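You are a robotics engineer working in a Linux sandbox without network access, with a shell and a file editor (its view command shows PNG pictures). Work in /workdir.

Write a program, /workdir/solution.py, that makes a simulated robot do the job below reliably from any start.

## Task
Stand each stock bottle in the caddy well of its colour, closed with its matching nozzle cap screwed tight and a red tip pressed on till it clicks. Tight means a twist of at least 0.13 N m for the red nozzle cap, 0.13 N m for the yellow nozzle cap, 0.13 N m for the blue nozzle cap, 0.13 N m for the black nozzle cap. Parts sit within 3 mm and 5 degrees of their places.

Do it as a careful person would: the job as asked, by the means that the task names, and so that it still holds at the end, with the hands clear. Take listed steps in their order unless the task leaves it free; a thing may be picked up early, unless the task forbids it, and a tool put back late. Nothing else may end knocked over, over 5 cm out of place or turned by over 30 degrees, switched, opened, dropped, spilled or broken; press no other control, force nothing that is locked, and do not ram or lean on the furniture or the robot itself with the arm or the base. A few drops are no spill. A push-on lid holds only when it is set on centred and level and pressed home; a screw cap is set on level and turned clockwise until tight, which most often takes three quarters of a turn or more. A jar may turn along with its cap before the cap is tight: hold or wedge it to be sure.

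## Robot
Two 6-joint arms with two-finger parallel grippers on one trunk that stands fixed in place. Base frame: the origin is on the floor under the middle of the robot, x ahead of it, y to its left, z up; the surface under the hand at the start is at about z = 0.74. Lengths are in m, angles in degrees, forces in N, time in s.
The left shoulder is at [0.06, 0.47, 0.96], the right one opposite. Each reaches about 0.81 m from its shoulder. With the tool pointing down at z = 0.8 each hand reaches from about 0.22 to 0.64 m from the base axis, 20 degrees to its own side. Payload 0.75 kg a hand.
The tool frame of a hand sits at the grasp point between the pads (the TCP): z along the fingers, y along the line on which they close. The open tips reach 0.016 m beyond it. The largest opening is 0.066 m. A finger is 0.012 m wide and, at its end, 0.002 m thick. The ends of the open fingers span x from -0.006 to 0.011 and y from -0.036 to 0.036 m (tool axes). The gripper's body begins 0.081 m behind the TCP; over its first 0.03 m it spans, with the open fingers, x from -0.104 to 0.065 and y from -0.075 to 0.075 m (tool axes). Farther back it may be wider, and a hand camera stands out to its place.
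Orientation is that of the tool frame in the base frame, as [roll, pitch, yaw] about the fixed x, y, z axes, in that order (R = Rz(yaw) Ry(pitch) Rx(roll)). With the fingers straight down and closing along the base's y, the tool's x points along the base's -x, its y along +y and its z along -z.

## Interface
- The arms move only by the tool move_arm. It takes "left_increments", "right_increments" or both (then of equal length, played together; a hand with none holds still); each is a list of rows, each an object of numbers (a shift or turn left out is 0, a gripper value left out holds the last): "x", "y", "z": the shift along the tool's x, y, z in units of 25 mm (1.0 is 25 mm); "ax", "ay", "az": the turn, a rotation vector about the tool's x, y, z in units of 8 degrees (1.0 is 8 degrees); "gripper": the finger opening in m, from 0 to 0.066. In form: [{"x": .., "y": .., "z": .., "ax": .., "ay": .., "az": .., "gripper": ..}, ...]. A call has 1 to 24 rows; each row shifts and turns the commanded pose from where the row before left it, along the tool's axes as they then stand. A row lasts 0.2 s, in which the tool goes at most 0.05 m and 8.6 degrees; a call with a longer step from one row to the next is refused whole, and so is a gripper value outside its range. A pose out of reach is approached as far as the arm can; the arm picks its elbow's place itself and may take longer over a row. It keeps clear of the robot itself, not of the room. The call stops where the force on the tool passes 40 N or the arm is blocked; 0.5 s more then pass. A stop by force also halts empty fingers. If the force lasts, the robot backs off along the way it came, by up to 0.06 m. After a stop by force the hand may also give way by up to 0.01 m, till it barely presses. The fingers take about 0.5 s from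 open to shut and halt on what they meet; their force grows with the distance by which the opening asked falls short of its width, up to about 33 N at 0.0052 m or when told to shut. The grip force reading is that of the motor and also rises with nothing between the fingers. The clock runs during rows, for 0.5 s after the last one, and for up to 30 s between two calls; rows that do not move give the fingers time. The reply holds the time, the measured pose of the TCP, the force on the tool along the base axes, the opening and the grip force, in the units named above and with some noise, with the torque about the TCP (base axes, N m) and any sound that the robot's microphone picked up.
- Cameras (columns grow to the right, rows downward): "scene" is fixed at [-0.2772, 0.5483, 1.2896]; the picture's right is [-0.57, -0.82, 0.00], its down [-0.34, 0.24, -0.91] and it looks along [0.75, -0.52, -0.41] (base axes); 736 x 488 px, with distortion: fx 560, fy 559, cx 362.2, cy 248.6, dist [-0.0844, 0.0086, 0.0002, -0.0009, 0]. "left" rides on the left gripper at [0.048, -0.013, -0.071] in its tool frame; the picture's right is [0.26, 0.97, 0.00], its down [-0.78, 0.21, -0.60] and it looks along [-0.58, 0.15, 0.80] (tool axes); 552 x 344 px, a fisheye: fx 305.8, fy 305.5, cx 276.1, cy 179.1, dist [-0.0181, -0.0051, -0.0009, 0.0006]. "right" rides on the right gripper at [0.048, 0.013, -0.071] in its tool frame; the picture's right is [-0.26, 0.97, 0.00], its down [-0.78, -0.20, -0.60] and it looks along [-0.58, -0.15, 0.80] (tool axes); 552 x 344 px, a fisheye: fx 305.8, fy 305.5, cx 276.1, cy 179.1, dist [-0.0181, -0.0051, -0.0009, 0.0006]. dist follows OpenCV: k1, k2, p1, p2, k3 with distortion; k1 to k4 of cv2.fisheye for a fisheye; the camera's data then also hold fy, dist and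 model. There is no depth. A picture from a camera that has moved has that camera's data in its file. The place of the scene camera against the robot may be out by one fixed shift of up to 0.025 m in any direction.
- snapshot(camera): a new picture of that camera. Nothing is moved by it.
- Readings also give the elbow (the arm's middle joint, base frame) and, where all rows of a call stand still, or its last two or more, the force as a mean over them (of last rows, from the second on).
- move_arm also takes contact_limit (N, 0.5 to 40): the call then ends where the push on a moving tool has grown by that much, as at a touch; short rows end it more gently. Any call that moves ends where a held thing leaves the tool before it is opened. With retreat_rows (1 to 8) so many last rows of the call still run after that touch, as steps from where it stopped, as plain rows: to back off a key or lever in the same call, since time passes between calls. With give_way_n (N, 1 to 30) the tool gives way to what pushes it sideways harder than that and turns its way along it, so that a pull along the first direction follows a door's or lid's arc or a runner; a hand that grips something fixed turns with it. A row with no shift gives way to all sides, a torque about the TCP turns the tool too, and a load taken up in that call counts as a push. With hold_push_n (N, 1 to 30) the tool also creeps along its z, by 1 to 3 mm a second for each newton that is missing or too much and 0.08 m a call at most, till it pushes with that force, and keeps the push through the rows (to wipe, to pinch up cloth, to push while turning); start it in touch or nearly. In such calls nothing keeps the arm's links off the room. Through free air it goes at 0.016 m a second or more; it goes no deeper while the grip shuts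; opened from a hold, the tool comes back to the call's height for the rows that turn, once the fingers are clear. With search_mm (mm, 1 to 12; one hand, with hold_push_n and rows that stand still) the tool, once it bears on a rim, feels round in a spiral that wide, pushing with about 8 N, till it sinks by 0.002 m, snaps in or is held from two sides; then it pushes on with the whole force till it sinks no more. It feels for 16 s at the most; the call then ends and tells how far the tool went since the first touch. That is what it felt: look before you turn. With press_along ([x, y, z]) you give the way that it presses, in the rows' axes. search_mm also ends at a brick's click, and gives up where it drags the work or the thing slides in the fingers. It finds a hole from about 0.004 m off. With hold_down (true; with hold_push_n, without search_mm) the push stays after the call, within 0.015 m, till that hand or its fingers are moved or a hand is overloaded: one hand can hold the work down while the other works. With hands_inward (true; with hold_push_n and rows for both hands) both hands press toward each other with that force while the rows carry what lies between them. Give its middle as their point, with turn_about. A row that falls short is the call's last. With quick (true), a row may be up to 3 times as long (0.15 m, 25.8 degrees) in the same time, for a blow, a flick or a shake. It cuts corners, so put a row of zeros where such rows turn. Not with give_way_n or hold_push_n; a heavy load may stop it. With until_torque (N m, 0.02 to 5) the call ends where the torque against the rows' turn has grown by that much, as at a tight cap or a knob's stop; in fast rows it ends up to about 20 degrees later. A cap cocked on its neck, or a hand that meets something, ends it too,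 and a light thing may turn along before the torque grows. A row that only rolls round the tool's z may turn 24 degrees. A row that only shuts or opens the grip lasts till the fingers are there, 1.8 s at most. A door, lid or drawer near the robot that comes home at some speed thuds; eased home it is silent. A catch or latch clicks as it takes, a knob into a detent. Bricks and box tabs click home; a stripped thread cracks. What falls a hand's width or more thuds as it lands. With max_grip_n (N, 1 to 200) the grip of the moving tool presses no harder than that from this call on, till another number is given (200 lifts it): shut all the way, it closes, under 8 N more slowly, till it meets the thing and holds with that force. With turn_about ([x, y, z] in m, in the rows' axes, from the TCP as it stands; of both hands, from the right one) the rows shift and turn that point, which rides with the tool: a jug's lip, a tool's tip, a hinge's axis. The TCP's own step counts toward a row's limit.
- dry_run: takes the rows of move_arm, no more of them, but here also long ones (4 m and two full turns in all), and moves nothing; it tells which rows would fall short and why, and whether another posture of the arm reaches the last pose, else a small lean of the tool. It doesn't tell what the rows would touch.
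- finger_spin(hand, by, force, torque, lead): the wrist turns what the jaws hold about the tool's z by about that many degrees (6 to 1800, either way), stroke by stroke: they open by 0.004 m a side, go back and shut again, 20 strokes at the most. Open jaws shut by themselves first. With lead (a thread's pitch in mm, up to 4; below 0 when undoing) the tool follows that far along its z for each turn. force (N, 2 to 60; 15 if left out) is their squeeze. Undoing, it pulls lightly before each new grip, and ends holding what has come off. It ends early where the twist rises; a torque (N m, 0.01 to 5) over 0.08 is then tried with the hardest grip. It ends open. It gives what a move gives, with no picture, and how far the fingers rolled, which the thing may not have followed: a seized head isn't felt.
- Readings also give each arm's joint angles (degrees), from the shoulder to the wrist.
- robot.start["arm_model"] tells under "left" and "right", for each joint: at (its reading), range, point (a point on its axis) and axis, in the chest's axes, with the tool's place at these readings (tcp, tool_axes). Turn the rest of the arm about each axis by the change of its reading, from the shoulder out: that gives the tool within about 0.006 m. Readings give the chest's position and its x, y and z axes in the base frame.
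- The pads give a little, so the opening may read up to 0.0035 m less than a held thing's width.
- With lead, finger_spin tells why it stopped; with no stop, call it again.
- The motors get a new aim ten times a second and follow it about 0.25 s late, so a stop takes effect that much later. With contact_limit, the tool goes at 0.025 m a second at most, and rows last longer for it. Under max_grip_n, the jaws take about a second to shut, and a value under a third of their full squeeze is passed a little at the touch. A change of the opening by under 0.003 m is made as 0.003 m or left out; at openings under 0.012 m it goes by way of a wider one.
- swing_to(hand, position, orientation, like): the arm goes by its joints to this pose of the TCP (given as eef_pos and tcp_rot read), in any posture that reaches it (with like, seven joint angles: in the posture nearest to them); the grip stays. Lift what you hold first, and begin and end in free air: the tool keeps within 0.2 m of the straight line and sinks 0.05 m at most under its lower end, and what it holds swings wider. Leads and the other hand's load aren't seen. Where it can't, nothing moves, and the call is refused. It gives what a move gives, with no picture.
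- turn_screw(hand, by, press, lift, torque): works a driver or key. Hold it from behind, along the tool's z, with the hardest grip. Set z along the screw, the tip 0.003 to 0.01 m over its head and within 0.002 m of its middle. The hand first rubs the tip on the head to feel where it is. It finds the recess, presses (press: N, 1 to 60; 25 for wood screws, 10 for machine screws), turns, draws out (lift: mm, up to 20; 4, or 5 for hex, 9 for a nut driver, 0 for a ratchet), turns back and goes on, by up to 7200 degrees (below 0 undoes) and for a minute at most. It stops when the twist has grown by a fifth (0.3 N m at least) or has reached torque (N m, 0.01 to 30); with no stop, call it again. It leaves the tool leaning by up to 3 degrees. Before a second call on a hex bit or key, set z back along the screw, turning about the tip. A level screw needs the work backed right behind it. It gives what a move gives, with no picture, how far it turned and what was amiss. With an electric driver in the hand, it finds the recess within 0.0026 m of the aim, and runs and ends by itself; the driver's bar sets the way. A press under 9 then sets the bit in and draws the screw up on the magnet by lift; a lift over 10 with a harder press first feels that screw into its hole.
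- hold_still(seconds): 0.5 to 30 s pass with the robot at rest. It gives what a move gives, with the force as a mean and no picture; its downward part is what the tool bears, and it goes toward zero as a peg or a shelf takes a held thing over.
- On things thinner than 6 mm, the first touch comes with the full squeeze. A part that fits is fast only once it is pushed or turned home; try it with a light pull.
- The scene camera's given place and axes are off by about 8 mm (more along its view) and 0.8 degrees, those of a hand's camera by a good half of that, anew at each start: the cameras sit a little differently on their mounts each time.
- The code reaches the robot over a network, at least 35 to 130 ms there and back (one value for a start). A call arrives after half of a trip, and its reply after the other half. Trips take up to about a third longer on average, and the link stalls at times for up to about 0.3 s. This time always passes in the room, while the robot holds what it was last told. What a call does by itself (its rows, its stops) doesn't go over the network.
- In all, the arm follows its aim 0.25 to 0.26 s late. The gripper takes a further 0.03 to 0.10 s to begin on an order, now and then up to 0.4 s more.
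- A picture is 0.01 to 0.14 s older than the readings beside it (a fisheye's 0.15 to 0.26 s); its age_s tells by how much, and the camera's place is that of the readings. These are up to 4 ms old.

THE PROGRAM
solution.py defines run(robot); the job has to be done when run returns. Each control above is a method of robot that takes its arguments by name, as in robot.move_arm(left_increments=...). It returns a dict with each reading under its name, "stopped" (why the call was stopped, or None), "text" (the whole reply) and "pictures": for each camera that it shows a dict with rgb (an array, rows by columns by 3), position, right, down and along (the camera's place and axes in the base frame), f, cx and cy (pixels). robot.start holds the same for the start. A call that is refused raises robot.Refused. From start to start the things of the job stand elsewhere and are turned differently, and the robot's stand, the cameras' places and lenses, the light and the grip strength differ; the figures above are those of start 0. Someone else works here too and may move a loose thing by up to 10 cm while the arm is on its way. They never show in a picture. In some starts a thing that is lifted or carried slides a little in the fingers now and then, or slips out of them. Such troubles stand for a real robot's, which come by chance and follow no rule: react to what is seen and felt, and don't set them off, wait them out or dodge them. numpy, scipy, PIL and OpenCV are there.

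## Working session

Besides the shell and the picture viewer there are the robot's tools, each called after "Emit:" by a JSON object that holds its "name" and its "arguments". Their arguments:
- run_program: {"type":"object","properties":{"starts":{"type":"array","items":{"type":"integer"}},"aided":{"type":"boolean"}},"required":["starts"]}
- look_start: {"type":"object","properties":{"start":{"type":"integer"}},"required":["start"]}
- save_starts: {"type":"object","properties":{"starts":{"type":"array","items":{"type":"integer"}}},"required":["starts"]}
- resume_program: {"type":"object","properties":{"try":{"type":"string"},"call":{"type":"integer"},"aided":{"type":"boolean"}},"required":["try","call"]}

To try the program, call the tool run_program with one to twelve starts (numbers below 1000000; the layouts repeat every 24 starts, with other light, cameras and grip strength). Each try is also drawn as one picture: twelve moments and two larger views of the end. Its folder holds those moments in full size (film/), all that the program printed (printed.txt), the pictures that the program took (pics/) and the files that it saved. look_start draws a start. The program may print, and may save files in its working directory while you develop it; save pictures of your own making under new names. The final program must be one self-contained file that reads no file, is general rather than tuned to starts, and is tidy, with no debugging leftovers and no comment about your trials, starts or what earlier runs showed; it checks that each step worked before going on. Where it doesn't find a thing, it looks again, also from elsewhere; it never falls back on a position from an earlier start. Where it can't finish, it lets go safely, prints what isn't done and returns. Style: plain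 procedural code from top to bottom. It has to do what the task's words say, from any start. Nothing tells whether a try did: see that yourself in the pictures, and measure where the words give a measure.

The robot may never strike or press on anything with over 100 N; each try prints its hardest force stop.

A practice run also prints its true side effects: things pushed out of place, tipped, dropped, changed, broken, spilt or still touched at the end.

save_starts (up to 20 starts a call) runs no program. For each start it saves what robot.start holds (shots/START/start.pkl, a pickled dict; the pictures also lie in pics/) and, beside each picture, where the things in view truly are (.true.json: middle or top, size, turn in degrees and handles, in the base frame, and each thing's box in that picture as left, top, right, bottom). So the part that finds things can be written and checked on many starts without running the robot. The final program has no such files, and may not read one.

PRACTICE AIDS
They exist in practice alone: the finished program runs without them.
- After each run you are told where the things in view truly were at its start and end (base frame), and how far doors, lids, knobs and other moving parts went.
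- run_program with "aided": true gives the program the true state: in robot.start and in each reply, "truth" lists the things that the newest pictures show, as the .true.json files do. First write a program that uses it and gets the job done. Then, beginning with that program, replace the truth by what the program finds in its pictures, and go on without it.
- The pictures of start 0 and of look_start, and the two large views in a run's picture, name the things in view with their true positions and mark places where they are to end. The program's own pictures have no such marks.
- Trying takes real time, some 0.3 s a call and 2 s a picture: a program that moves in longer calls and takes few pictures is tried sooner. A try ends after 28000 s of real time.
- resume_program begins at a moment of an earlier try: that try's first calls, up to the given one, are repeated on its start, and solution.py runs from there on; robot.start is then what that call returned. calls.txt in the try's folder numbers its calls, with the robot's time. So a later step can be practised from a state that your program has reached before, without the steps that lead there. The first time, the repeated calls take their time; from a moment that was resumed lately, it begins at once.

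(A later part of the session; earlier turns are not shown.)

Emit:
{"name": "run_program", "arguments": {"starts": [252,254,259,260,262,264,265,266,270,272,274,275], "aided": false}}

```text
start 252: the program ran to its end; ended at 1616 s after 833 calls; force stops 0; side effects: none; picture: runs/033_start252/film.png
truly, at the start (base frame, m): bottle caddy middle [0.543, -0.115, 0.773], turned -90.0 degrees; red stock bottle middle [0.595, 0.309, 0.765], turned 0.0 degrees; yellow stock bottle middle [0.472, 0.193, 0.83], turned 51.0 degrees; blue stock bottle middle [0.662, 0.079, 0.808], turned 76.0 degrees; black stock bottle middle [0.449, 0.107, 0.83], turned 135.0 degrees; red nozzle cap middle [0.531, -0.333, 0.766], turned 87.0 degrees; red nozzle tip middle [0.448, -0.132, 0.755], turned 10.0 degrees; yellow nozzle cap middle [0.392, -0.367, 0.762], turned -41.0 degrees; red nozzle tip middle [0.379, -0.148, 0.746], turned 138.0 degrees; blue nozzle cap middle [0.46, -0.32, 0.766], turned 90.0 degrees; red nozzle tip middle [0.415, -0.09, 0.755], turned 98.0 degrees; black nozzle cap middle [0.529, -0.389, 0.766], turned -79.0 degrees; red nozzle tip middle [0.441, -0.264, 0.755], turned 29.0 degrees; grey work board middle [0.505, -0.115, 0.744], turned -90.0 degrees
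truly, at the end (base frame, m): bottle caddy middle [0.543, -0.115, 0.773], turned -90.0 degrees; red stock bottle middle [0.551, -0.001, 0.838], turned -39.0 degrees; yellow stock bottle middle [0.552, -0.078, 0.838], turned 8.0 degrees; blue stock bottle middle [0.551, -0.153, 0.838], turned 146.0 degrees; black stock bottle middle [0.551, -0.227, 0.838], turned 78.0 degrees; red nozzle cap middle [0.551, -0.001, 0.925], turned 158.0 degrees; red nozzle tip middle [0.552, -0.078, 0.938], turned -118.0 degrees; yellow nozzle cap middle [0.552, -0.078, 0.925], turned -180.0 degrees; red nozzle tip middle [0.551, -0.153, 0.938], turned -29.0 degrees; blue nozzle cap middle [0.551, -0.153, 0.925], turned 173.0 degrees; red nozzle tip middle [0.551, -0.001, 0.938], turned -42.0 degrees; black nozzle cap middle [0.551, -0.227, 0.925], turned 144.0 degrees; red nozzle tip middle [0.551, -0.227, 0.938], turned -137.0 degrees

start 254: the program ran to its end; ended at 2147 s after 1003 calls; force stops 0; side effects: none; picture: runs/033_start254/film.png
truly, at the start (base frame, m): bottle caddy middle [0.493, -0.015, 0.773], turned -90.0 degrees; red stock bottle middle [0.469, 0.273, 0.83], turned -115.0 degrees; yellow stock bottle middle [0.334, 0.419, 0.766], turned 3.0 degrees; blue stock bottle middle [0.505, 0.189, 0.83], turned -86.0 degrees; black stock bottle middle [0.365, 0.2, 0.83], turned -25.0 degrees; red nozzle cap middle [0.394, -0.237, 0.766], turned 134.0 degrees; red nozzle tip middle [0.408, 0.114, 0.755], turned 66.0 degrees; yellow nozzle cap middle [0.47, -0.299, 0.766], turned 16.0 degrees; red nozzle tip middle [0.392, -0.051, 0.755], turned 30.0 degrees; blue nozzle cap middle [0.313, -0.235, 0.757], turned -43.0 degrees; red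 nozzle tip middle [0.367, 0.014, 0.755], turned 33.0 degrees; black nozzle cap middle [0.571, -0.245, 0.762], turned 163.0 degrees; red nozzle tip middle [0.528, -0.187, 0.755], turned 110.0 degrees; grey work board middle [0.455, -0.015, 0.744], turned -90.0 degrees; stock leaflet middle [0.737, 0.091, 0.873], turned -109.0 degrees
truly, at the end (base frame, m): bottle caddy middle [0.493, -0.015, 0.773], turned -90.0 degrees; red stock bottle middle [0.501, 0.097, 0.838], turned -21.0 degrees; yellow stock bottle middle [0.502, 0.022, 0.838], turned -50.0 degrees; blue stock bottle middle [0.501, -0.054, 0.838], turned -128.0 degrees; black stock bottle middle [0.5, -0.127, 0.838], turned -51.0 degrees; red nozzle cap middle [0.501, 0.097, 0.925], turned 76.0 degrees; red nozzle tip middle [0.501, 0.097, 0.938], turned -91.0 degrees; yellow nozzle cap middle [0.502, 0.022, 0.925], turned -18.0 degrees; red nozzle tip middle [0.501, -0.054, 0.938], turned -158.0 degrees; blue nozzle cap middle [0.501, -0.054, 0.925], turned -119.0 degrees; red nozzle tip middle [0.5, -0.127, 0.938], turned -59.0 degrees; black nozzle cap middle [0.5, -0.127, 0.925], turned -136.0 degrees; red nozzle tip middle [0.502, 0.022, 0.938], turned -110.0 degrees
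Trouble: the red cap is not where it was.
Trouble: the yellow bottle has slipped out of the fingers.
Trouble: the yellow bottle has slipped out of the fingers.

start 259: the program ran to its end; ended at 1923 s after 1022 calls; force stops 0; side effects: none; picture: runs/033_start259/film.png
truly, at the start (base frame, m): bottle caddy middle [0.543, -0.115, 0.773], turned -90.0 degrees; red stock bottle middle [0.712, 0.236, 0.766], turned -89.0 degrees; yellow stock bottle middle [0.437, 0.186, 0.83], turned -85.0 degrees; blue stock bottle middle [0.492, 0.095, 0.83], turned 71.0 degrees; black stock bottle middle [0.525, 0.318, 0.765], turned 0.0 degrees; red nozzle cap middle [0.476, -0.411, 0.766], turned -80.0 degrees; red nozzle tip middle [0.393, -0.148, 0.746], turned 160.0 degrees; yellow nozzle cap middle [0.358, -0.375, 0.757], turned -37.0 degrees; red nozzle tip middle [0.427, -0.146, 0.755], turned 9.0 degrees; blue nozzle cap middle [0.539, -0.405, 0.766], turned -50.0 degrees; red nozzle tip middle [0.432, -0.028, 0.755], turned -20.0 degrees; black nozzle cap middle [0.623, -0.355, 0.762], turned -131.0 degrees; red nozzle tip middle [0.428, 0.049, 0.755], turned 124.0 degrees; grey work board middle [0.505, -0.115, 0.744], turned -90.0 degrees
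truly, at the end (base frame, m): bottle caddy middle [0.543, -0.115, 0.773], turned -90.0 degrees; red stock bottle middle [0.551, -0.002, 0.838], turned -83.0 degrees; yellow stock bottle middle [0.551, -0.077, 0.838], turned 160.0 degrees; blue stock bottle middle [0.552, -0.151, 0.838], turned 55.0 degrees; black stock bottle middle [0.551, -0.228, 0.838], turned -73.0 degrees; red nozzle cap middle [0.551, -0.002, 0.925], turned -136.0 degrees; red nozzle tip middle [0.551, -0.228, 0.938], turned -112.0 degrees; yellow nozzle cap middle [0.551, -0.077, 0.925], turned 178.0 degrees; red nozzle tip middle [0.551, -0.077, 0.938], turned 155.0 degrees; blue nozzle cap middle [0.552, -0.151, 0.925], turned -97.0 degrees; red nozzle tip middle [0.551, -0.002, 0.938], turned 108.0 degrees; black nozzle cap middle [0.551, -0.228, 0.925], turned -93.0 degrees; red nozzle tip middle [0.552, -0.151, 0.938], turned -171.0 degrees
Trouble: the yellow cap is not where it was.

start 260: the program ran to its end; ended at 1877 s after 908 calls; force stops 0; side effects: none; picture: runs/033_start260/film.png
truly, at the start (base frame, m): bottle caddy middle [0.443, -0.065, 0.773], turned -90.0 degrees; red stock bottle middle [0.455, 0.36, 0.766], turned 0.0 degrees; yellow stock bottle middle [0.402, 0.361, 0.766], turned 179.0 degrees; blue stock bottle middle [0.45, 0.178, 0.83], turned -101.0 degrees; black stock bottle middle [0.308, 0.167, 0.83], turned 44.0 degrees; red nozzle cap middle [0.289, -0.293, 0.762], turned -71.0 degrees; red nozzle tip middle [0.344, 0.086, 0.755], turned 82.0 degrees; yellow nozzle cap middle [0.442, -0.304, 0.766], turned 103.0 degrees; red nozzle tip middle [0.372, -0.018, 0.755], turned 64.0 degrees; blue nozzle cap middle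 [0.376, -0.36, 0.766], turned -172.0 degrees; red nozzle tip middle [0.298, -0.018, 0.751], turned 147.0 degrees; black nozzle cap middle [0.521, -0.353, 0.762], turned -142.0 degrees; red nozzle tip middle [0.311, -0.236, 0.755], turned -2.0 degrees; grey work board middle [0.405, -0.065, 0.744], turned -90.0 degrees; blue tie-dyed t-shirt middle [0.622, -0.554, 0.772], its own corners (two of the hem, then the upper outer ends) [[0.701, -0.549, 0.741], [0.629, -0.559, 0.741], [0.572, -0.456, 0.741], [0.677, -0.631, 0.741]], the middle of its top edge [0.538, -0.532, 0.745], 20% lying open; stock leaflet middle [0.694, -0.05, 0.873], turned -71.0 degrees
truly, at the end (base frame, m): bottle caddy middle [0.443, -0.066, 0.773], turned -90.0 degrees; red stock bottle middle [0.452, 0.047, 0.838], turned -139.0 degrees; yellow stock bottle middle [0.45, -0.028, 0.838], turned -40.0 degrees; blue stock bottle middle [0.452, -0.104, 0.838], turned 121.0 degrees; black stock bottle middle [0.452, -0.18, 0.838], turned 13.0 degrees; red nozzle cap middle [0.452, 0.047, 0.925], turned -105.0 degrees; red nozzle tip middle [0.45, -0.028, 0.938], turned -152.0 degrees; yellow nozzle cap middle [0.45, -0.028, 0.925], turned -162.0 degrees; red nozzle tip middle [0.452, -0.18, 0.938], turned -51.0 degrees; blue nozzle cap middle [0.452, -0.104, 0.925], turned 9.0 degrees; red nozzle tip middle [0.452, -0.104, 0.938], turned 97.0 degrees; black nozzle cap middle [0.452, -0.18, 0.925], turned 158.0 degrees; red nozzle tip middle [0.452, 0.047, 0.938], turned -177.0 degrees
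Trouble: the red tip is not where it was.

start 262: the program ran to its end; ended at 1632 s after 806 calls; force stops 0; side effects: none; picture: runs/033_start262/film.png
truly, at the start (base frame, m): bottle caddy middle [0.564, -0.117, 0.773], turned 81.0 degrees; red stock bottle middle [0.53, 0.165, 0.83], turned -7.0 degrees; yellow stock bottle middle [0.391, 0.323, 0.765], turned 1.0 degrees; blue stock bottle middle [0.508, 0.094, 0.83], turned -85.0 degrees; black stock bottle middle [0.415, 0.125, 0.83], turned -125.0 degrees; red nozzle cap middle [0.434, -0.378, 0.766], turned -44.0 degrees; red nozzle tip middle [0.435, -0.132, 0.755], turned -39.0 degrees; yellow nozzle cap middle [0.305, -0.404, 0.757], turned 136.0 degrees; red nozzle tip middle [0.44, 0.014, 0.755], turned -36.0 degrees; blue nozzle cap middle [0.555, -0.402, 0.766], turned 136.0 degrees; red nozzle tip middle [0.414, -0.024, 0.755], turned 72.0 degrees; black nozzle cap middle [0.556, -0.332, 0.766], turned -80.0 degrees; red nozzle tip middle [0.395, -0.249, 0.755], turned 50.0 degrees; grey work board middle [0.461, -0.11, 0.744], turned -89.0 degrees; stock leaflet middle [0.745, -0.115, 0.873], turned -90.0 degrees
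truly, at the end (base frame, m): bottle caddy middle [0.565, -0.117, 0.773], turned 81.0 degrees; red stock bottle middle [0.548, -0.226, 0.84], turned -55.0 degrees; yellow stock bottle middle [0.56, -0.152, 0.839], turned 33.0 degrees; blue stock bottle middle [0.57, -0.079, 0.837], turned 146.0 degrees; black stock bottle middle [0.583, -0.006, 0.835], turned 110.0 degrees; red nozzle cap middle [0.559, -0.226, 0.927], turned -140.0 degrees; red nozzle tip middle [0.596, -0.005, 0.935], turned 151.0 degrees; yellow nozzle cap middle [0.572, -0.152, 0.925], turned -13.0 degrees; red nozzle tip middle [0.583, -0.079, 0.937], turned 29.0 degrees; blue nozzle cap middle [0.581, -0.079, 0.924], turned 111.0 degrees; red nozzle tip middle [0.573, -0.152, 0.938], turned 105.0 degrees; black nozzle cap middle [0.594, -0.005, 0.922], turned 91.0 degrees; red nozzle tip middle [0.561, -0.226, 0.94], turned 161.0 degrees

start 264: the program ran to its end; ended at 1671 s after 844 calls; force stops 0; side effects: none; picture: runs/033_start264/film.png
truly, at the start (base frame, m): bottle caddy middle [0.493, -0.015, 0.773], turned -90.0 degrees; red stock bottle middle [0.617, 0.413, 0.766], turned -27.0 degrees; yellow stock bottle middle [0.41, 0.289, 0.83], turned 9.0 degrees; blue stock bottle middle [0.48, 0.21, 0.83], turned 177.0 degrees; black stock bottle middle [0.359, 0.176, 0.83], turned 140.0 degrees; red nozzle cap middle [0.344, -0.271, 0.763], turned -27.0 degrees; red nozzle tip middle [0.356, 0.083, 0.755], turned -148.0 degrees; yellow nozzle cap middle [0.5, -0.295, 0.766], turned 90.0 degrees; red nozzle tip middle [0.383, 0.011, 0.755], turned 106.0 degrees; blue nozzle cap middle [0.423, -0.311, 0.766], turned -114.0 degrees; red nozzle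 tip middle [0.39, 0.117, 0.755], turned -36.0 degrees; black nozzle cap middle [0.543, -0.236, 0.766], turned -29.0 degrees; red nozzle tip middle [0.46, -0.202, 0.755], turned 52.0 degrees; grey work board middle [0.455, -0.015, 0.744], turned -90.0 degrees
truly, at the end (base frame, m): bottle caddy middle [0.493, -0.015, 0.773], turned -90.0 degrees; red stock bottle middle [0.5, 0.098, 0.838], turned -159.0 degrees; yellow stock bottle middle [0.5, 0.022, 0.838], turned -5.0 degrees; blue stock bottle middle [0.5, -0.054, 0.838], turned -74.0 degrees; black stock bottle middle [0.501, -0.127, 0.838], turned 94.0 degrees; red nozzle cap middle [0.501, 0.098, 0.925], turned -70.0 degrees; red nozzle tip middle [0.501, 0.098, 0.938], turned 136.0 degrees; yellow nozzle cap middle [0.5, 0.022, 0.925], turned 36.0 degrees; red nozzle tip middle [0.5, -0.054, 0.938], turned -78.0 degrees; blue nozzle cap middle [0.5, -0.054, 0.925], turned -40.0 degrees; red nozzle tip middle [0.5, 0.022, 0.938], turned 136.0 degrees; black nozzle cap middle [0.501, -0.127, 0.925], turned 136.0 degrees; red nozzle tip middle [0.501, -0.127, 0.938], turned -172.0 degrees

start 265: the program ran to its end; ended at 1726 s after 866 calls; force stops 0; side effects: none; picture: runs/033_start265/film.png
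truly, at the start (base frame, m): bottle caddy middle [0.413, -0.133, 0.773], turned 2.0 degrees; red stock bottle middle [0.449, -0.001, 0.83], turned 33.0 degrees; yellow stock bottle middle [0.334, 0.25, 0.83], turned 12.0 degrees; blue stock bottle middle [0.483, 0.144, 0.83], turned 7.0 degrees; black stock bottle middle [0.308, 0.162, 0.83], turned 91.0 degrees; red nozzle cap middle [0.521, -0.342, 0.762], turned -96.0 degrees; red nozzle tip middle [0.308, -0.031, 0.755], turned -77.0 degrees; yellow nozzle cap middle [0.422, -0.319, 0.766], turned 8.0 degrees; red nozzle tip middle [0.284, 0.104, 0.746], turned -158.0 degrees; blue nozzle cap middle [0.286, -0.296, 0.761], turned 97.0 degrees; red nozzle tip middle [0.337, 0.024, 0.755], turned -32.0 degrees; black nozzle cap middle [0.499, -0.277, 0.766], turned -74.0 degrees; red nozzle tip middle [0.328, -0.219, 0.755], turned 34.0 degrees; grey work board middle [0.405, -0.065, 0.744], turned -90.0 degrees; blue tie-dyed t-shirt middle [0.622, -0.554, 0.772], its own corners (two of the hem, then the upper outer ends) [[0.701, -0.549, 0.741], [0.629, -0.559, 0.741], [0.572, -0.456, 0.741], [0.677, -0.631, 0.741]], the middle of its top edge [0.538, -0.532, 0.745], 20% lying open; stock leaflet middle [0.683, -0.03, 0.873], turned -89.0 degrees
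truly, at the end (base frame, m): bottle caddy middle [0.414, -0.133, 0.773], turned 2.0 degrees; red stock bottle middle [0.302, -0.128, 0.838], turned 63.0 degrees; yellow stock bottle middle [0.376, -0.127, 0.838], turned -37.0 degrees; blue stock bottle middle [0.451, -0.125, 0.838], turned -28.0 degrees; black stock bottle middle [0.526, -0.121, 0.838], turned 18.0 degrees; red nozzle cap middle [0.302, -0.128, 0.925], turned -109.0 degrees; red nozzle tip middle [0.302, -0.128, 0.938], turned -146.0 degrees; yellow nozzle cap middle [0.376, -0.127, 0.925], turned -78.0 degrees; red nozzle tip middle [0.451, -0.125, 0.938], turned 171.0 degrees; blue nozzle cap middle [0.451, -0.125, 0.925], turned 23.0 degrees; red nozzle tip middle [0.376, -0.127, 0.938], turned 36.0 degrees; black nozzle cap middle [0.526, -0.121, 0.925], turned 79.0 degrees; red nozzle tip middle [0.526, -0.121, 0.938], turned -165.0 degrees
Trouble: the fingers have missed the red tip.

start 266: the program ran to its end; ended at 1662 s after 810 calls; force stops 0; side effects: none; picture: runs/033_start266/film.png
truly, at the start (base frame, m): bottle caddy middle [0.493, -0.015, 0.773], turned -90.0 degrees; red stock bottle middle [0.512, 0.295, 0.83], turned 15.0 degrees; yellow stock bottle middle [0.407, 0.408, 0.765], turned 2.0 degrees; blue stock bottle middle [0.505, 0.189, 0.83], turned -86.0 degrees; black stock bottle middle [0.361, 0.15, 0.83], turned -83.0 degrees; red nozzle cap middle [0.319, -0.314, 0.757], turned 78.0 degrees; red nozzle tip middle [0.415, 0.108, 0.755], turned -46.0 degrees; yellow nozzle cap middle [0.565, -0.266, 0.763], turned -26.0 degrees; red nozzle tip middle [0.422, 0.069, 0.755], turned 12.0 degrees; blue nozzle cap middle [0.378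, -0.218, 0.766], turned 11.0 degrees; red nozzle tip middle [0.428, -0.022, 0.755], turned -36.0 degrees; black nozzle cap middle [0.443, -0.233, 0.766], turned -57.0 degrees; red nozzle tip middle [0.374, -0.149, 0.755], turned 1.0 degrees; grey work board middle [0.455, -0.015, 0.744], turned -90.0 degrees; stock leaflet middle [0.739, -0.023, 0.873], turned -93.0 degrees
truly, at the end (base frame, m): bottle caddy middle [0.493, -0.015, 0.773], turned -90.0 degrees; red stock bottle middle [0.501, 0.098, 0.838], turned -17.0 degrees; yellow stock bottle middle [0.5, 0.023, 0.838], turned -49.0 degrees; blue stock bottle middle [0.501, -0.052, 0.838], turned -49.0 degrees; black stock bottle middle [0.501, -0.127, 0.838], turned -120.0 degrees; red nozzle cap middle [0.501, 0.098, 0.925], turned 47.0 degrees; red nozzle tip middle [0.501, 0.098, 0.938], turned 117.0 degrees; yellow nozzle cap middle [0.5, 0.023, 0.925], turned -126.0 degrees; red nozzle tip middle [0.501, -0.127, 0.938], turned 108.0 degrees; blue nozzle cap middle [0.501, -0.052, 0.925], turned -31.0 degrees; red nozzle tip middle [0.5, 0.023, 0.938], turned -178.0 degrees; black nozzle cap middle [0.501, -0.127, 0.925], turned -168.0 degrees; red nozzle tip middle [0.501, -0.052, 0.938], turned -88.0 degrees

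start 270: the program ran to its end; ended at 2020 s after 985 calls; force stops 0; side effects: none; picture: runs/033_start270/film.png
truly, at the start (base frame, m): bottle caddy middle [0.512, -0.098, 0.772], turned 88.0 degrees; red stock bottle middle [0.454, 0.3, 0.83], turned -52.0 degrees; yellow stock bottle middle [0.365, 0.299, 0.83], turned 125.0 degrees; blue stock bottle middle [0.455, 0.189, 0.83], turned -86.0 degrees; black stock bottle middle [0.334, 0.206, 0.83], turned 88.0 degrees; red nozzle cap middle [0.31, -0.284, 0.766], turned 157.0 degrees; red nozzle tip middle [0.347, -0.011, 0.755], turned -17.0 degrees; yellow nozzle cap middle [0.45, -0.295, 0.766], turned 90.0 degrees; red nozzle tip middle [0.397, -0.012, 0.755], turned -77.0 degrees; blue nozzle cap middle [0.389, -0.225, 0.766], turned 128.0 degrees; red nozzle tip middle [0.387, 0.081, 0.755], turned 16.0 degrees; black nozzle cap middle [0.523, -0.294, 0.762], turned -155.0 degrees; red nozzle tip middle [0.339, -0.155, 0.755], turned 80.0 degrees; grey work board middle [0.405, -0.015, 0.744], turned -90.0 degrees; stock leaflet middle [0.697, -0.037, 0.873], turned -94.0 degrees
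truly, at the end (base frame, m): bottle caddy middle [0.517, -0.099, 0.771], turned 89.0 degrees; red stock bottle middle [0.518, -0.212, 0.837], turned 156.0 degrees; yellow stock bottle middle [0.521, -0.136, 0.836], turned -23.0 degrees; blue stock bottle middle [0.522, -0.06, 0.836], turned 137.0 degrees; black stock bottle middle [0.522, 0.016, 0.836], turned -11.0 degrees; red nozzle cap middle [0.533, -0.212, 0.923], turned -34.0 degrees; red nozzle tip middle [0.538, 0.016, 0.936], turned 157.0 degrees; yellow nozzle cap middle [0.535, -0.136, 0.923], turned -102.0 degrees; red nozzle tip middle [0.538, -0.06, 0.935], turned -14.0 degrees; blue nozzle cap middle [0.536, -0.06, 0.922], turned -73.0 degrees; red nozzle tip middle [0.535, -0.212, 0.936], turned 51.0 degrees; black nozzle cap middle [0.536, 0.016, 0.923], turned -88.0 degrees; red nozzle tip middle [0.537, -0.136, 0.936], turned -174.0 degrees
Trouble: the blue bottle is slipping out of the fingers.
Trouble: the red tip is not where it was.

start 272: the program ran to its end; ended at 1682 s after 855 calls; force stops 0; side effects: none; picture: runs/033_start272/film.png
truly, at the start (base frame, m): bottle caddy middle [0.484, -0.066, 0.773], turned 94.0 degrees; red stock bottle middle [0.455, 0.222, 0.83], turned -98.0 degrees; yellow stock bottle middle [0.41, 0.367, 0.766], turned -1.0 degrees; blue stock bottle middle [0.455, 0.139, 0.83], turned -86.0 degrees; black stock bottle middle [0.314, 0.154, 0.83], turned 104.0 degrees; red nozzle cap middle [0.41, -0.364, 0.766], turned -98.0 degrees; red nozzle tip middle [0.341, 0.065, 0.755], turned -29.0 degrees; yellow nozzle cap middle [0.331, -0.272, 0.766], turned -5.0 degrees; red nozzle tip middle [0.315, -0.014, 0.755],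 turned -33.0 degrees; blue nozzle cap middle [0.29, -0.331, 0.762], turned 113.0 degrees; red nozzle tip middle [0.368, -0.016, 0.755], turned 61.0 degrees; black nozzle cap middle [0.519, -0.312, 0.762], turned -68.0 degrees; red nozzle tip middle [0.381, 0.113, 0.755], turned -9.0 degrees; grey work board middle [0.405, -0.065, 0.744], turned -90.0 degrees; stock leaflet middle [0.677, -0.106, 0.873], turned -96.0 degrees
truly, at the end (base frame, m): bottle caddy middle [0.485, -0.066, 0.773], turned 94.0 degrees; red stock bottle middle [0.484, -0.18, 0.838], turned -53.0 degrees; yellow stock bottle middle [0.48, -0.105, 0.838], turned 48.0 degrees; blue stock bottle middle [0.475, -0.029, 0.838], turned -36.0 degrees; black stock bottle middle [0.468, 0.045, 0.838], turned 86.0 degrees; red nozzle cap middle [0.484, -0.18, 0.925], turned -175.0 degrees; red nozzle tip middle [0.475, -0.029, 0.938], turned 146.0 degrees; yellow nozzle cap middle [0.48, -0.105, 0.925], turned 80.0 degrees; red nozzle tip middle [0.48, -0.105, 0.938], turned -38.0 degrees; blue nozzle cap middle [0.475, -0.029, 0.925], turned 62.0 degrees; red nozzle tip middle [0.468, 0.045, 0.938], turned -106.0 degrees; black nozzle cap middle [0.468, 0.045, 0.925], turned -98.0 degrees; red nozzle tip middle [0.484, -0.18, 0.938], turned 96.0 degrees

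start 274: the program ran to its end; ended at 1846 s after 913 calls; force stops 0; side effects: none; picture: runs/033_start274/film.png
truly, at the start (base frame, m): bottle caddy middle [0.543, -0.015, 0.773], turned -90.0 degrees; red stock bottle middle [0.58, 0.302, 0.83], turned 13.0 degrees; yellow stock bottle middle [0.412, 0.293, 0.83], turned -131.0 degrees; blue stock bottle middle [0.555, 0.189, 0.83], turned -86.0 degrees; black stock bottle middle [0.423, 0.169, 0.83], turned -131.0 degrees; red nozzle cap middle [0.368, -0.306, 0.757], turned 133.0 degrees; red nozzle tip middle [0.384, -0.024, 0.746], turned 134.0 degrees; yellow nozzle cap middle [0.353, -0.219, 0.757], turned -30.0 degrees; red nozzle tip middle [0.468, 0.003, 0.755], turned -70.0 degrees; blue nozzle cap middle [0.455, -0.289, 0.766], turned -102.0 degrees; red nozzle tip middle [0.415, 0.006, 0.755], turned 43.0 degrees; black nozzle cap middle [0.579, -0.249, 0.766], turned -49.0 degrees; red nozzle tip middle [0.622, 0.115, 0.746], turned 30.0 degrees; grey work board middle [0.505, -0.015, 0.744], turned -90.0 degrees
truly, at the end (base frame, m): bottle caddy middle [0.527, -0.013, 0.773], turned -83.0 degrees; red stock bottle middle [0.52, 0.101, 0.838], turned -10.0 degrees; yellow stock bottle middle [0.53, 0.027, 0.838], turned -42.0 degrees; blue stock bottle middle [0.54, -0.049, 0.838], turned -139.0 degrees; black stock bottle middle [0.548, -0.122, 0.838], turned 112.0 degrees; red nozzle cap middle [0.52, 0.101, 0.925], turned 85.0 degrees; red nozzle tip middle [0.53, 0.027, 0.938], turned -62.0 degrees; yellow nozzle cap middle [0.53, 0.027, 0.925], turned 7.0 degrees; red nozzle tip middle [0.548, -0.122, 0.938], turned -159.0 degrees; blue nozzle cap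 middle [0.54, -0.049, 0.925], turned -136.0 degrees; red nozzle tip middle [0.54, -0.049, 0.938], turned -150.0 degrees; black nozzle cap middle [0.548, -0.122, 0.925], turned 124.0 degrees; red nozzle tip middle [0.52, 0.101, 0.938], turned -111.0 degrees

start 275: the program ran to its end; ended at 1594 s after 805 calls; force stops 0; side effects: none; picture: runs/033_start275/film.png
truly, at the start (base frame, m): bottle caddy middle [0.543, -0.015, 0.773], turned -90.0 degrees; red stock bottle middle [0.51, 0.301, 0.83], turned -112.0 degrees; yellow stock bottle middle [0.412, 0.262, 0.83], turned -3.0 degrees; blue stock bottle middle [0.57, 0.192, 0.83], turned 66.0 degrees; black stock bottle middle [0.455, 0.189, 0.83], turned -80.0 degrees; red nozzle cap middle [0.541, -0.3, 0.766], turned -57.0 degrees; red nozzle tip middle [0.45, 0.124, 0.755], turned 106.0 degrees; yellow nozzle cap middle [0.586, -0.234, 0.766], turned -115.0 degrees; red nozzle tip middle [0.476, 0.075, 0.755], turned 82.0 degrees; blue nozzle cap middle [0.462, -0.307, 0.766], turned -75.0 degrees; red nozzle tip middle [0.428, -0.037, 0.755], turned -33.0 degrees; black nozzle cap middle [0.392, -0.28, 0.762], turned -20.0 degrees; red nozzle tip middle [0.505, -0.19, 0.755], turned -6.0 degrees; grey work board middle [0.505, -0.015, 0.744], turned -90.0 degrees
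truly, at the end (base frame, m): bottle caddy middle [0.543, -0.015, 0.773], turned -90.0 degrees; red stock bottle middle [0.55, 0.099, 0.838], turned -145.0 degrees; yellow stock bottle middle [0.55, 0.022, 0.838], turned -17.0 degrees; blue stock bottle middle [0.552, -0.051, 0.838], turned -62.0 degrees; black stock bottle middle [0.55, -0.128, 0.838], turned -95.0 degrees; red nozzle cap middle [0.55, 0.099, 0.925], turned -110.0 degrees; red nozzle tip middle [0.55, 0.099, 0.938], turned 102.0 degrees; yellow nozzle cap middle [0.55, 0.022, 0.925], turned 77.0 degrees; red nozzle tip middle [0.55, 0.022, 0.938], turned -112.0 degrees; blue nozzle cap middle [0.552, -0.051, 0.925], turned 123.0 degrees; red nozzle tip middle [0.55, -0.128, 0.938], turned -66.0 degrees; black nozzle cap middle [0.55, -0.128, 0.925], turned -55.0 degrees; red nozzle tip middle [0.552, -0.051, 0.938], turned 108.0 degrees
```

```bash
cd /workdir && md5sum solution.py final_030.py && cat t72.py && ls runs | grep '^033' && ls runs/033_start252/film
```

```text
da8dbdb55bbd75f0249516da391bb358  solution.py
da8dbdb55bbd75f0249516da391bb358  final_030.py
import glob,cv2,numpy as np
ims=[]
for st in [250]+list(range(228,239)):
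    f=sorted(glob.glob(f'runs/028_start{st}/film/11_*'))[0]; im=cv2.imread(f); h,w=im.shape[:2]
    im=im[int(.15*h):int(.75*h),int(.2*w):int(.8*w)]; im=cv2.resize(im,(440,292),interpolation=cv2.INTER_CUBIC)
    cv2.putText(im,str(st),(5,22),0,.7,(0,255,0),2); ims.append(im)
cv2.imwrite('v/end028.png',np.vstack([np.hstack(ims[k:k+3]) for k in range(0,12,3)]))
033_start252
033_start254
033_start259
033_start260
033_start262
033_start264
033_start265
033_start266
033_start270
033_start272
033_start274
033_start275
00_0s.png
01_35s.png
02_86s.png
03_155s.png
04_248s.png
05_358s.png
06_565s.png
07_772s.png
08_958s.png
09_1122s.png
10_1386s.png
11_1616s.png
```

```bash
cd /workdir && cat > t90.py <<'EOF'
import glob,cv2,numpy as np
ims=[]
for d in sorted(glob.glob('runs/033_start*')):
    st=d.split('start')[1]
    f=sorted(glob.glob(d+'/film/11_*'))[0]; im=cv2.imread(f); h,w=im.shape[:2]
    im=im[int(.15*h):int(.75*h),int(.2*w):int(.8*w)]; im=cv2.resize(im,(520,345),interpolation=cv2.INTER_CUBIC)
    cv2.putText(im,str(st),(5,22),0,.7,(0,255,0),2); ims.append(im)
cv2.imwrite('v/end033.png',np.vstack([np.hstack(ims[k:k+3]) for k in range(0,12,3)]))
EOF
python3 t90.py; for d in runs/033_start*; do echo "== $d"; grep -i -E "twist|tight|click|slip|not done|missed|moved|again" $d/printed.txt | head -30; done | head -150
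```

```text
== runs/033_start252
== runs/033_start254
Trouble: the yellow bottle has slipped out of the fingers.
Trouble: the yellow bottle has slipped out of the fingers.
== runs/033_start259
== runs/033_start260
== runs/033_start262
== runs/033_start264
== runs/033_start265
Trouble: the fingers have missed the red tip.
== runs/033_start266
== runs/033_start270
Trouble: the blue bottle is slipping out of the fingers.
== runs/033_start272
== runs/033_start274
== runs/033_start275
```

View /workdir/v/end033.png

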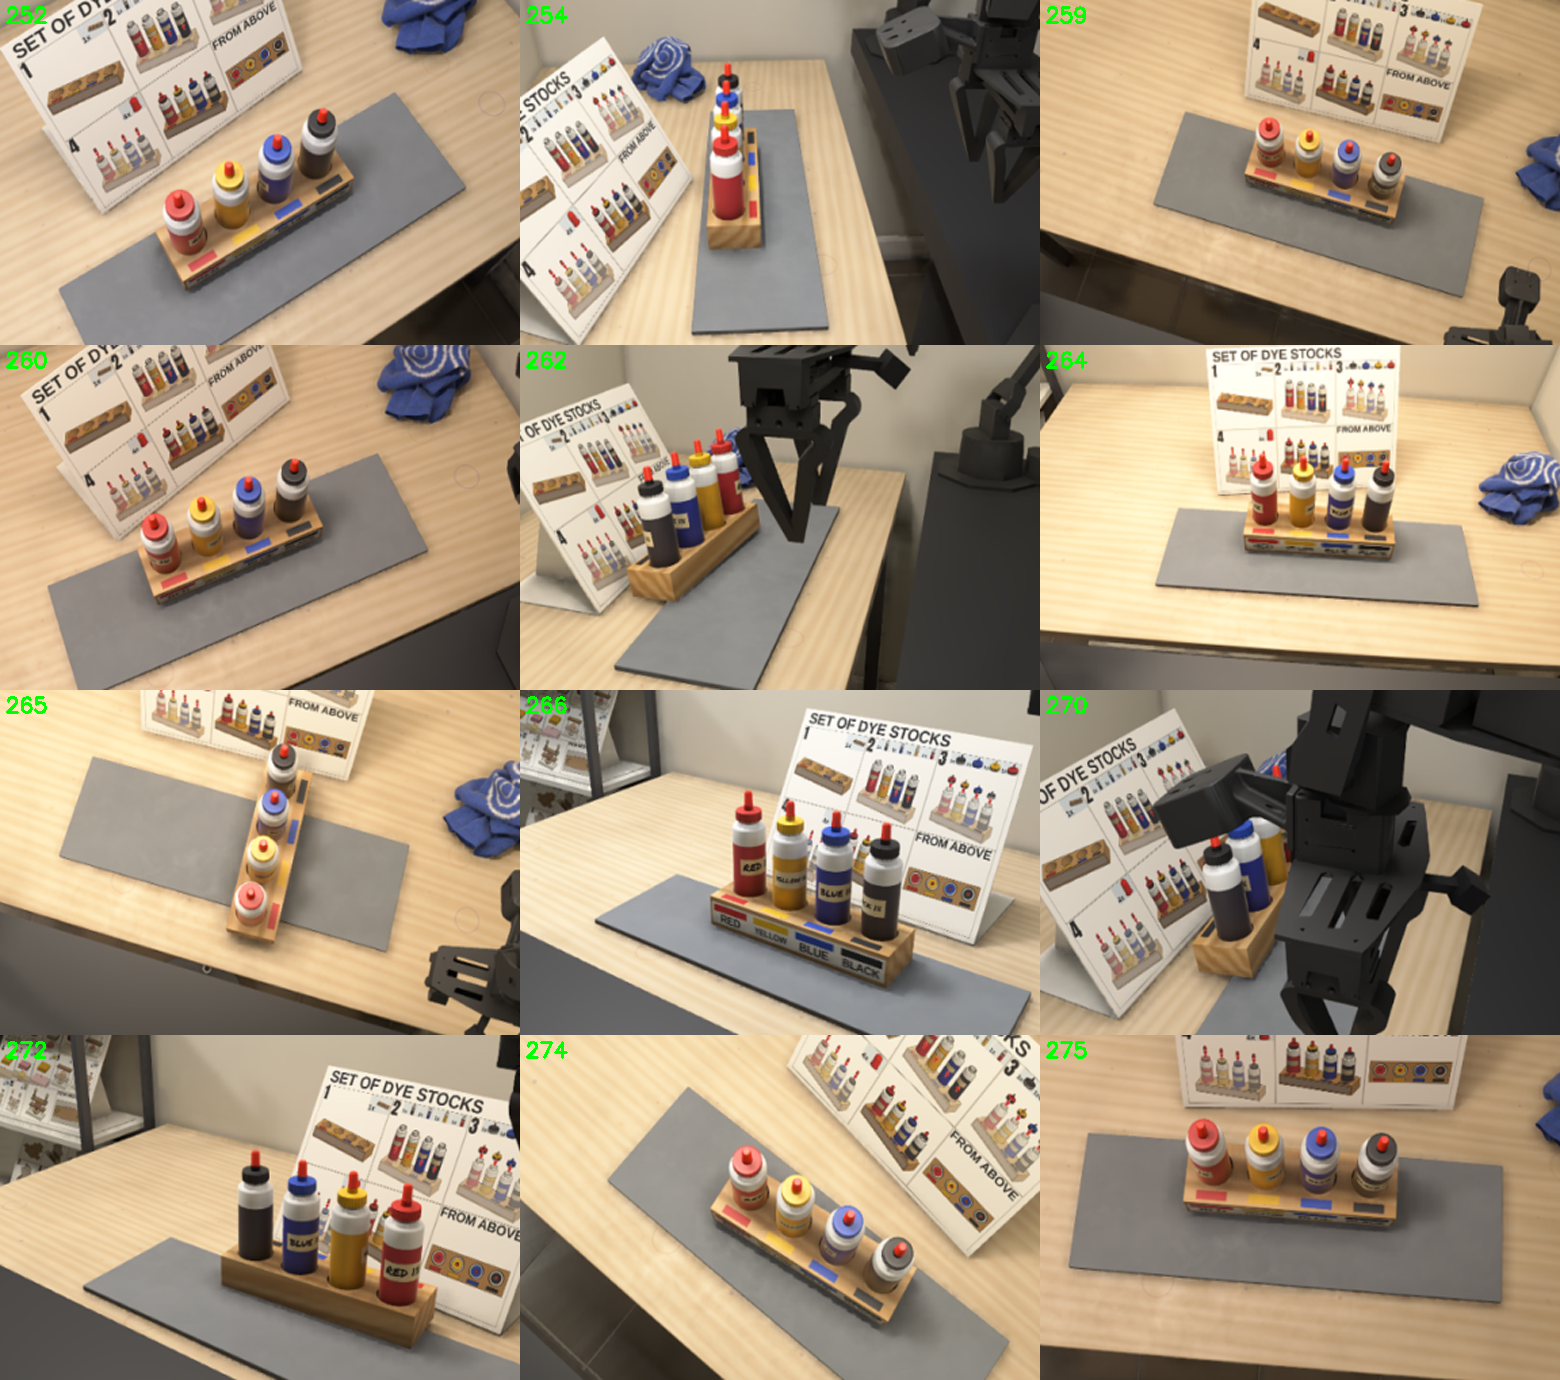

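```bash
cd /workdir && wc -l solution.py && head -20 solution.py && sed -n '/^def run(/,$p' solution.py; ls runs/033_start270; cat runs/033_start270/printed.txt; cat runs/033_start254/printed.txt; cat runs/033_start274/printed.txt
```

```text
2386 solution.py
"""Closes four stock bottles with their nozzle caps and red tips, and stands them in the caddy.

The hand cameras survey the table; caddy and board give the errors of the arms' readings, and the parts are found by
their outlines. Bottle by bottle, the cap is set on and screwed tight while the left hand holds the bottle, a tip is
pressed on till it clicks, and the bottle is stood in its well. After any trouble the table is surveyed anew.

Lengths are in m. A pose is a place p with axes R, and q are an arm's six joint angles in radians.
"""
import itertools

import cv2
import numpy as np
from scipy.spatial.transform import Rotation

DEG = np.pi / 180
EX, EY, EZ = np.eye(3)
HANDS = ("left", "right")
COLOURS = ("red", "yellow", "blue", "black")

# The arms: shoulder, upper arm, forearm, wrist to TCP.
def run(robot):
    job.update(robot=robot, gone=[], swings=0)
    take_in(robot.start)
    try:
        work(get_bearings())
        free_hands()
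    except (RuntimeError, ValueError, robot.Refused) as trouble:
        print(f"Given up: {trouble}.")
    report()
calls.txt
film
film.png
pics
printed.txt
solution.py
Trouble: the blue bottle is slipping out of the fingers.
Trouble: the red tip is not where it was.
Trouble: the red cap is not where it was.
Trouble: the yellow bottle has slipped out of the fingers.
Trouble: the yellow bottle has slipped out of the fingers.
```

View /workdir/runs/033_start270/film.png

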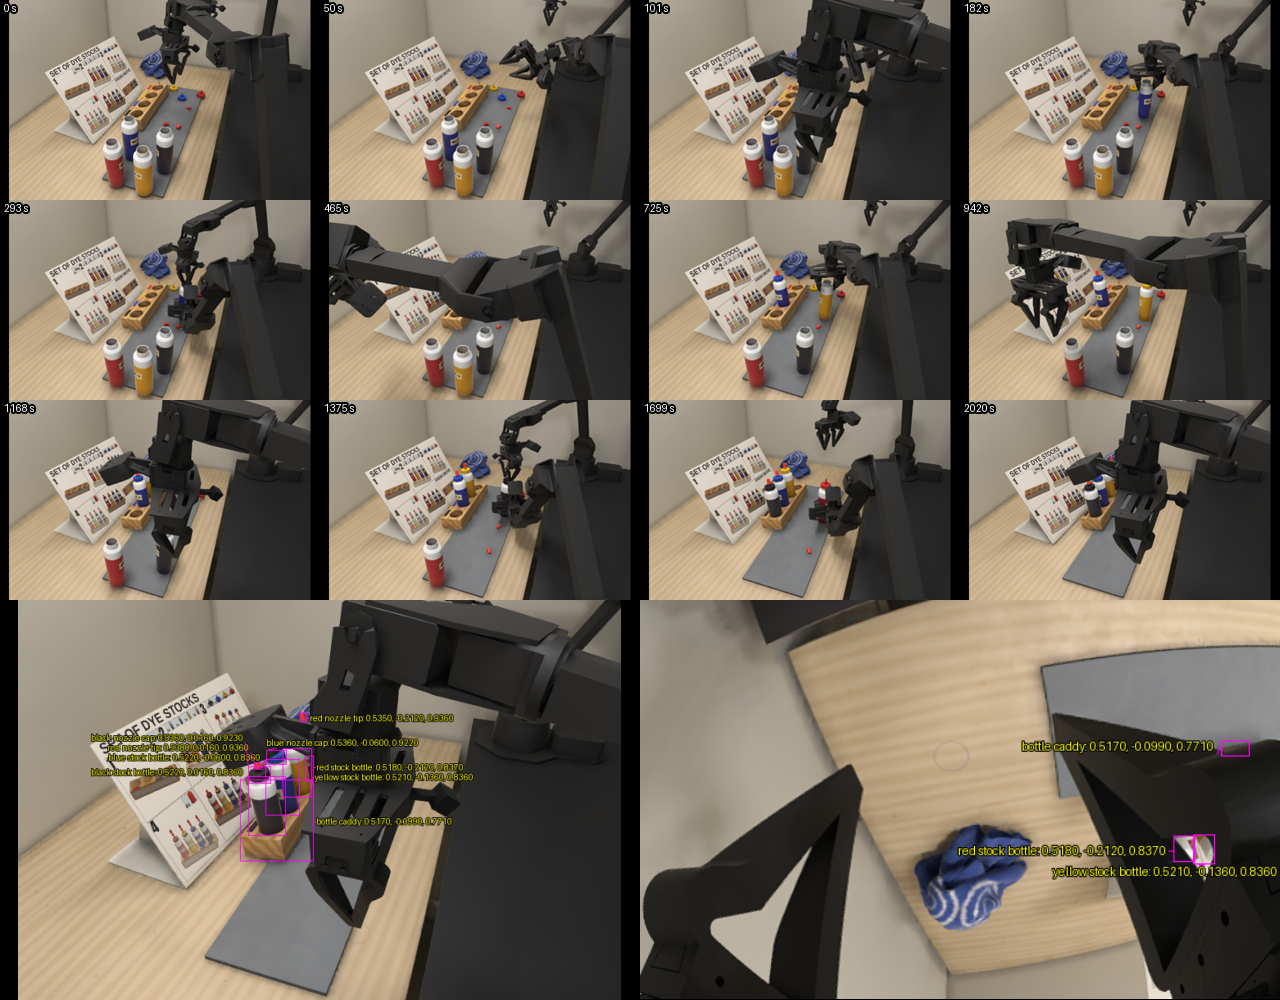

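```bash
cd /workdir && grep -n -E "open\(|np\.load|pickle|imwrite|imread|truth" solution.py | head; cmp solution.py runs/033_start270/solution.py && echo same; for d in runs/033_start*; do echo "$d: $(cat $d/printed.txt | tr '\n' '|')"; done
```

```text
same
runs/033_start252: 
runs/033_start254: Trouble: the red cap is not where it was.|Trouble: the yellow bottle has slipped out of the fingers.|Trouble: the yellow bottle has slipped out of the fingers.|
runs/033_start259: Trouble: the yellow cap is not where it was.|
runs/033_start260: Trouble: the red tip is not where it was.|
runs/033_start262: 
runs/033_start264: 
runs/033_start265: Trouble: the fingers have missed the red tip.|
runs/033_start266: 
runs/033_start270: Trouble: the blue bottle is slipping out of the fingers.|Trouble: the red tip is not where it was.|
runs/033_start272: 
runs/033_start274: 
runs/033_start275: 
```

```bash
cd /workdir && ls runs/033_start270/pics | grep png | tail -12 && python3 - <<'EOF'
import glob,cv2,numpy as np
fs=sorted(glob.glob('runs/033_start270/pics/*.png'),key=lambda f:int(f.split('/')[-1].split('_')[0]))[-12:]
ims=[]
for f in fs:
    im=cv2.resize(cv2.imread(f),(552,344)); cv2.putText(im,f.split('/')[-1],(5,22),0,.7,(0,255,0),2); ims.append(im)
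cv2.imwrite('v/last270.png',np.vstack([np.hstack(ims[k:k+3]) for k in range(0,12,3)]))
EOF
```

```text
831_right.png
849_right.png
857_right.png
861_left.png
873_left.png
884_right.png
922_left.png
935_left.png
939_right.png
954_right.png
969_right.png
974_left.png
```

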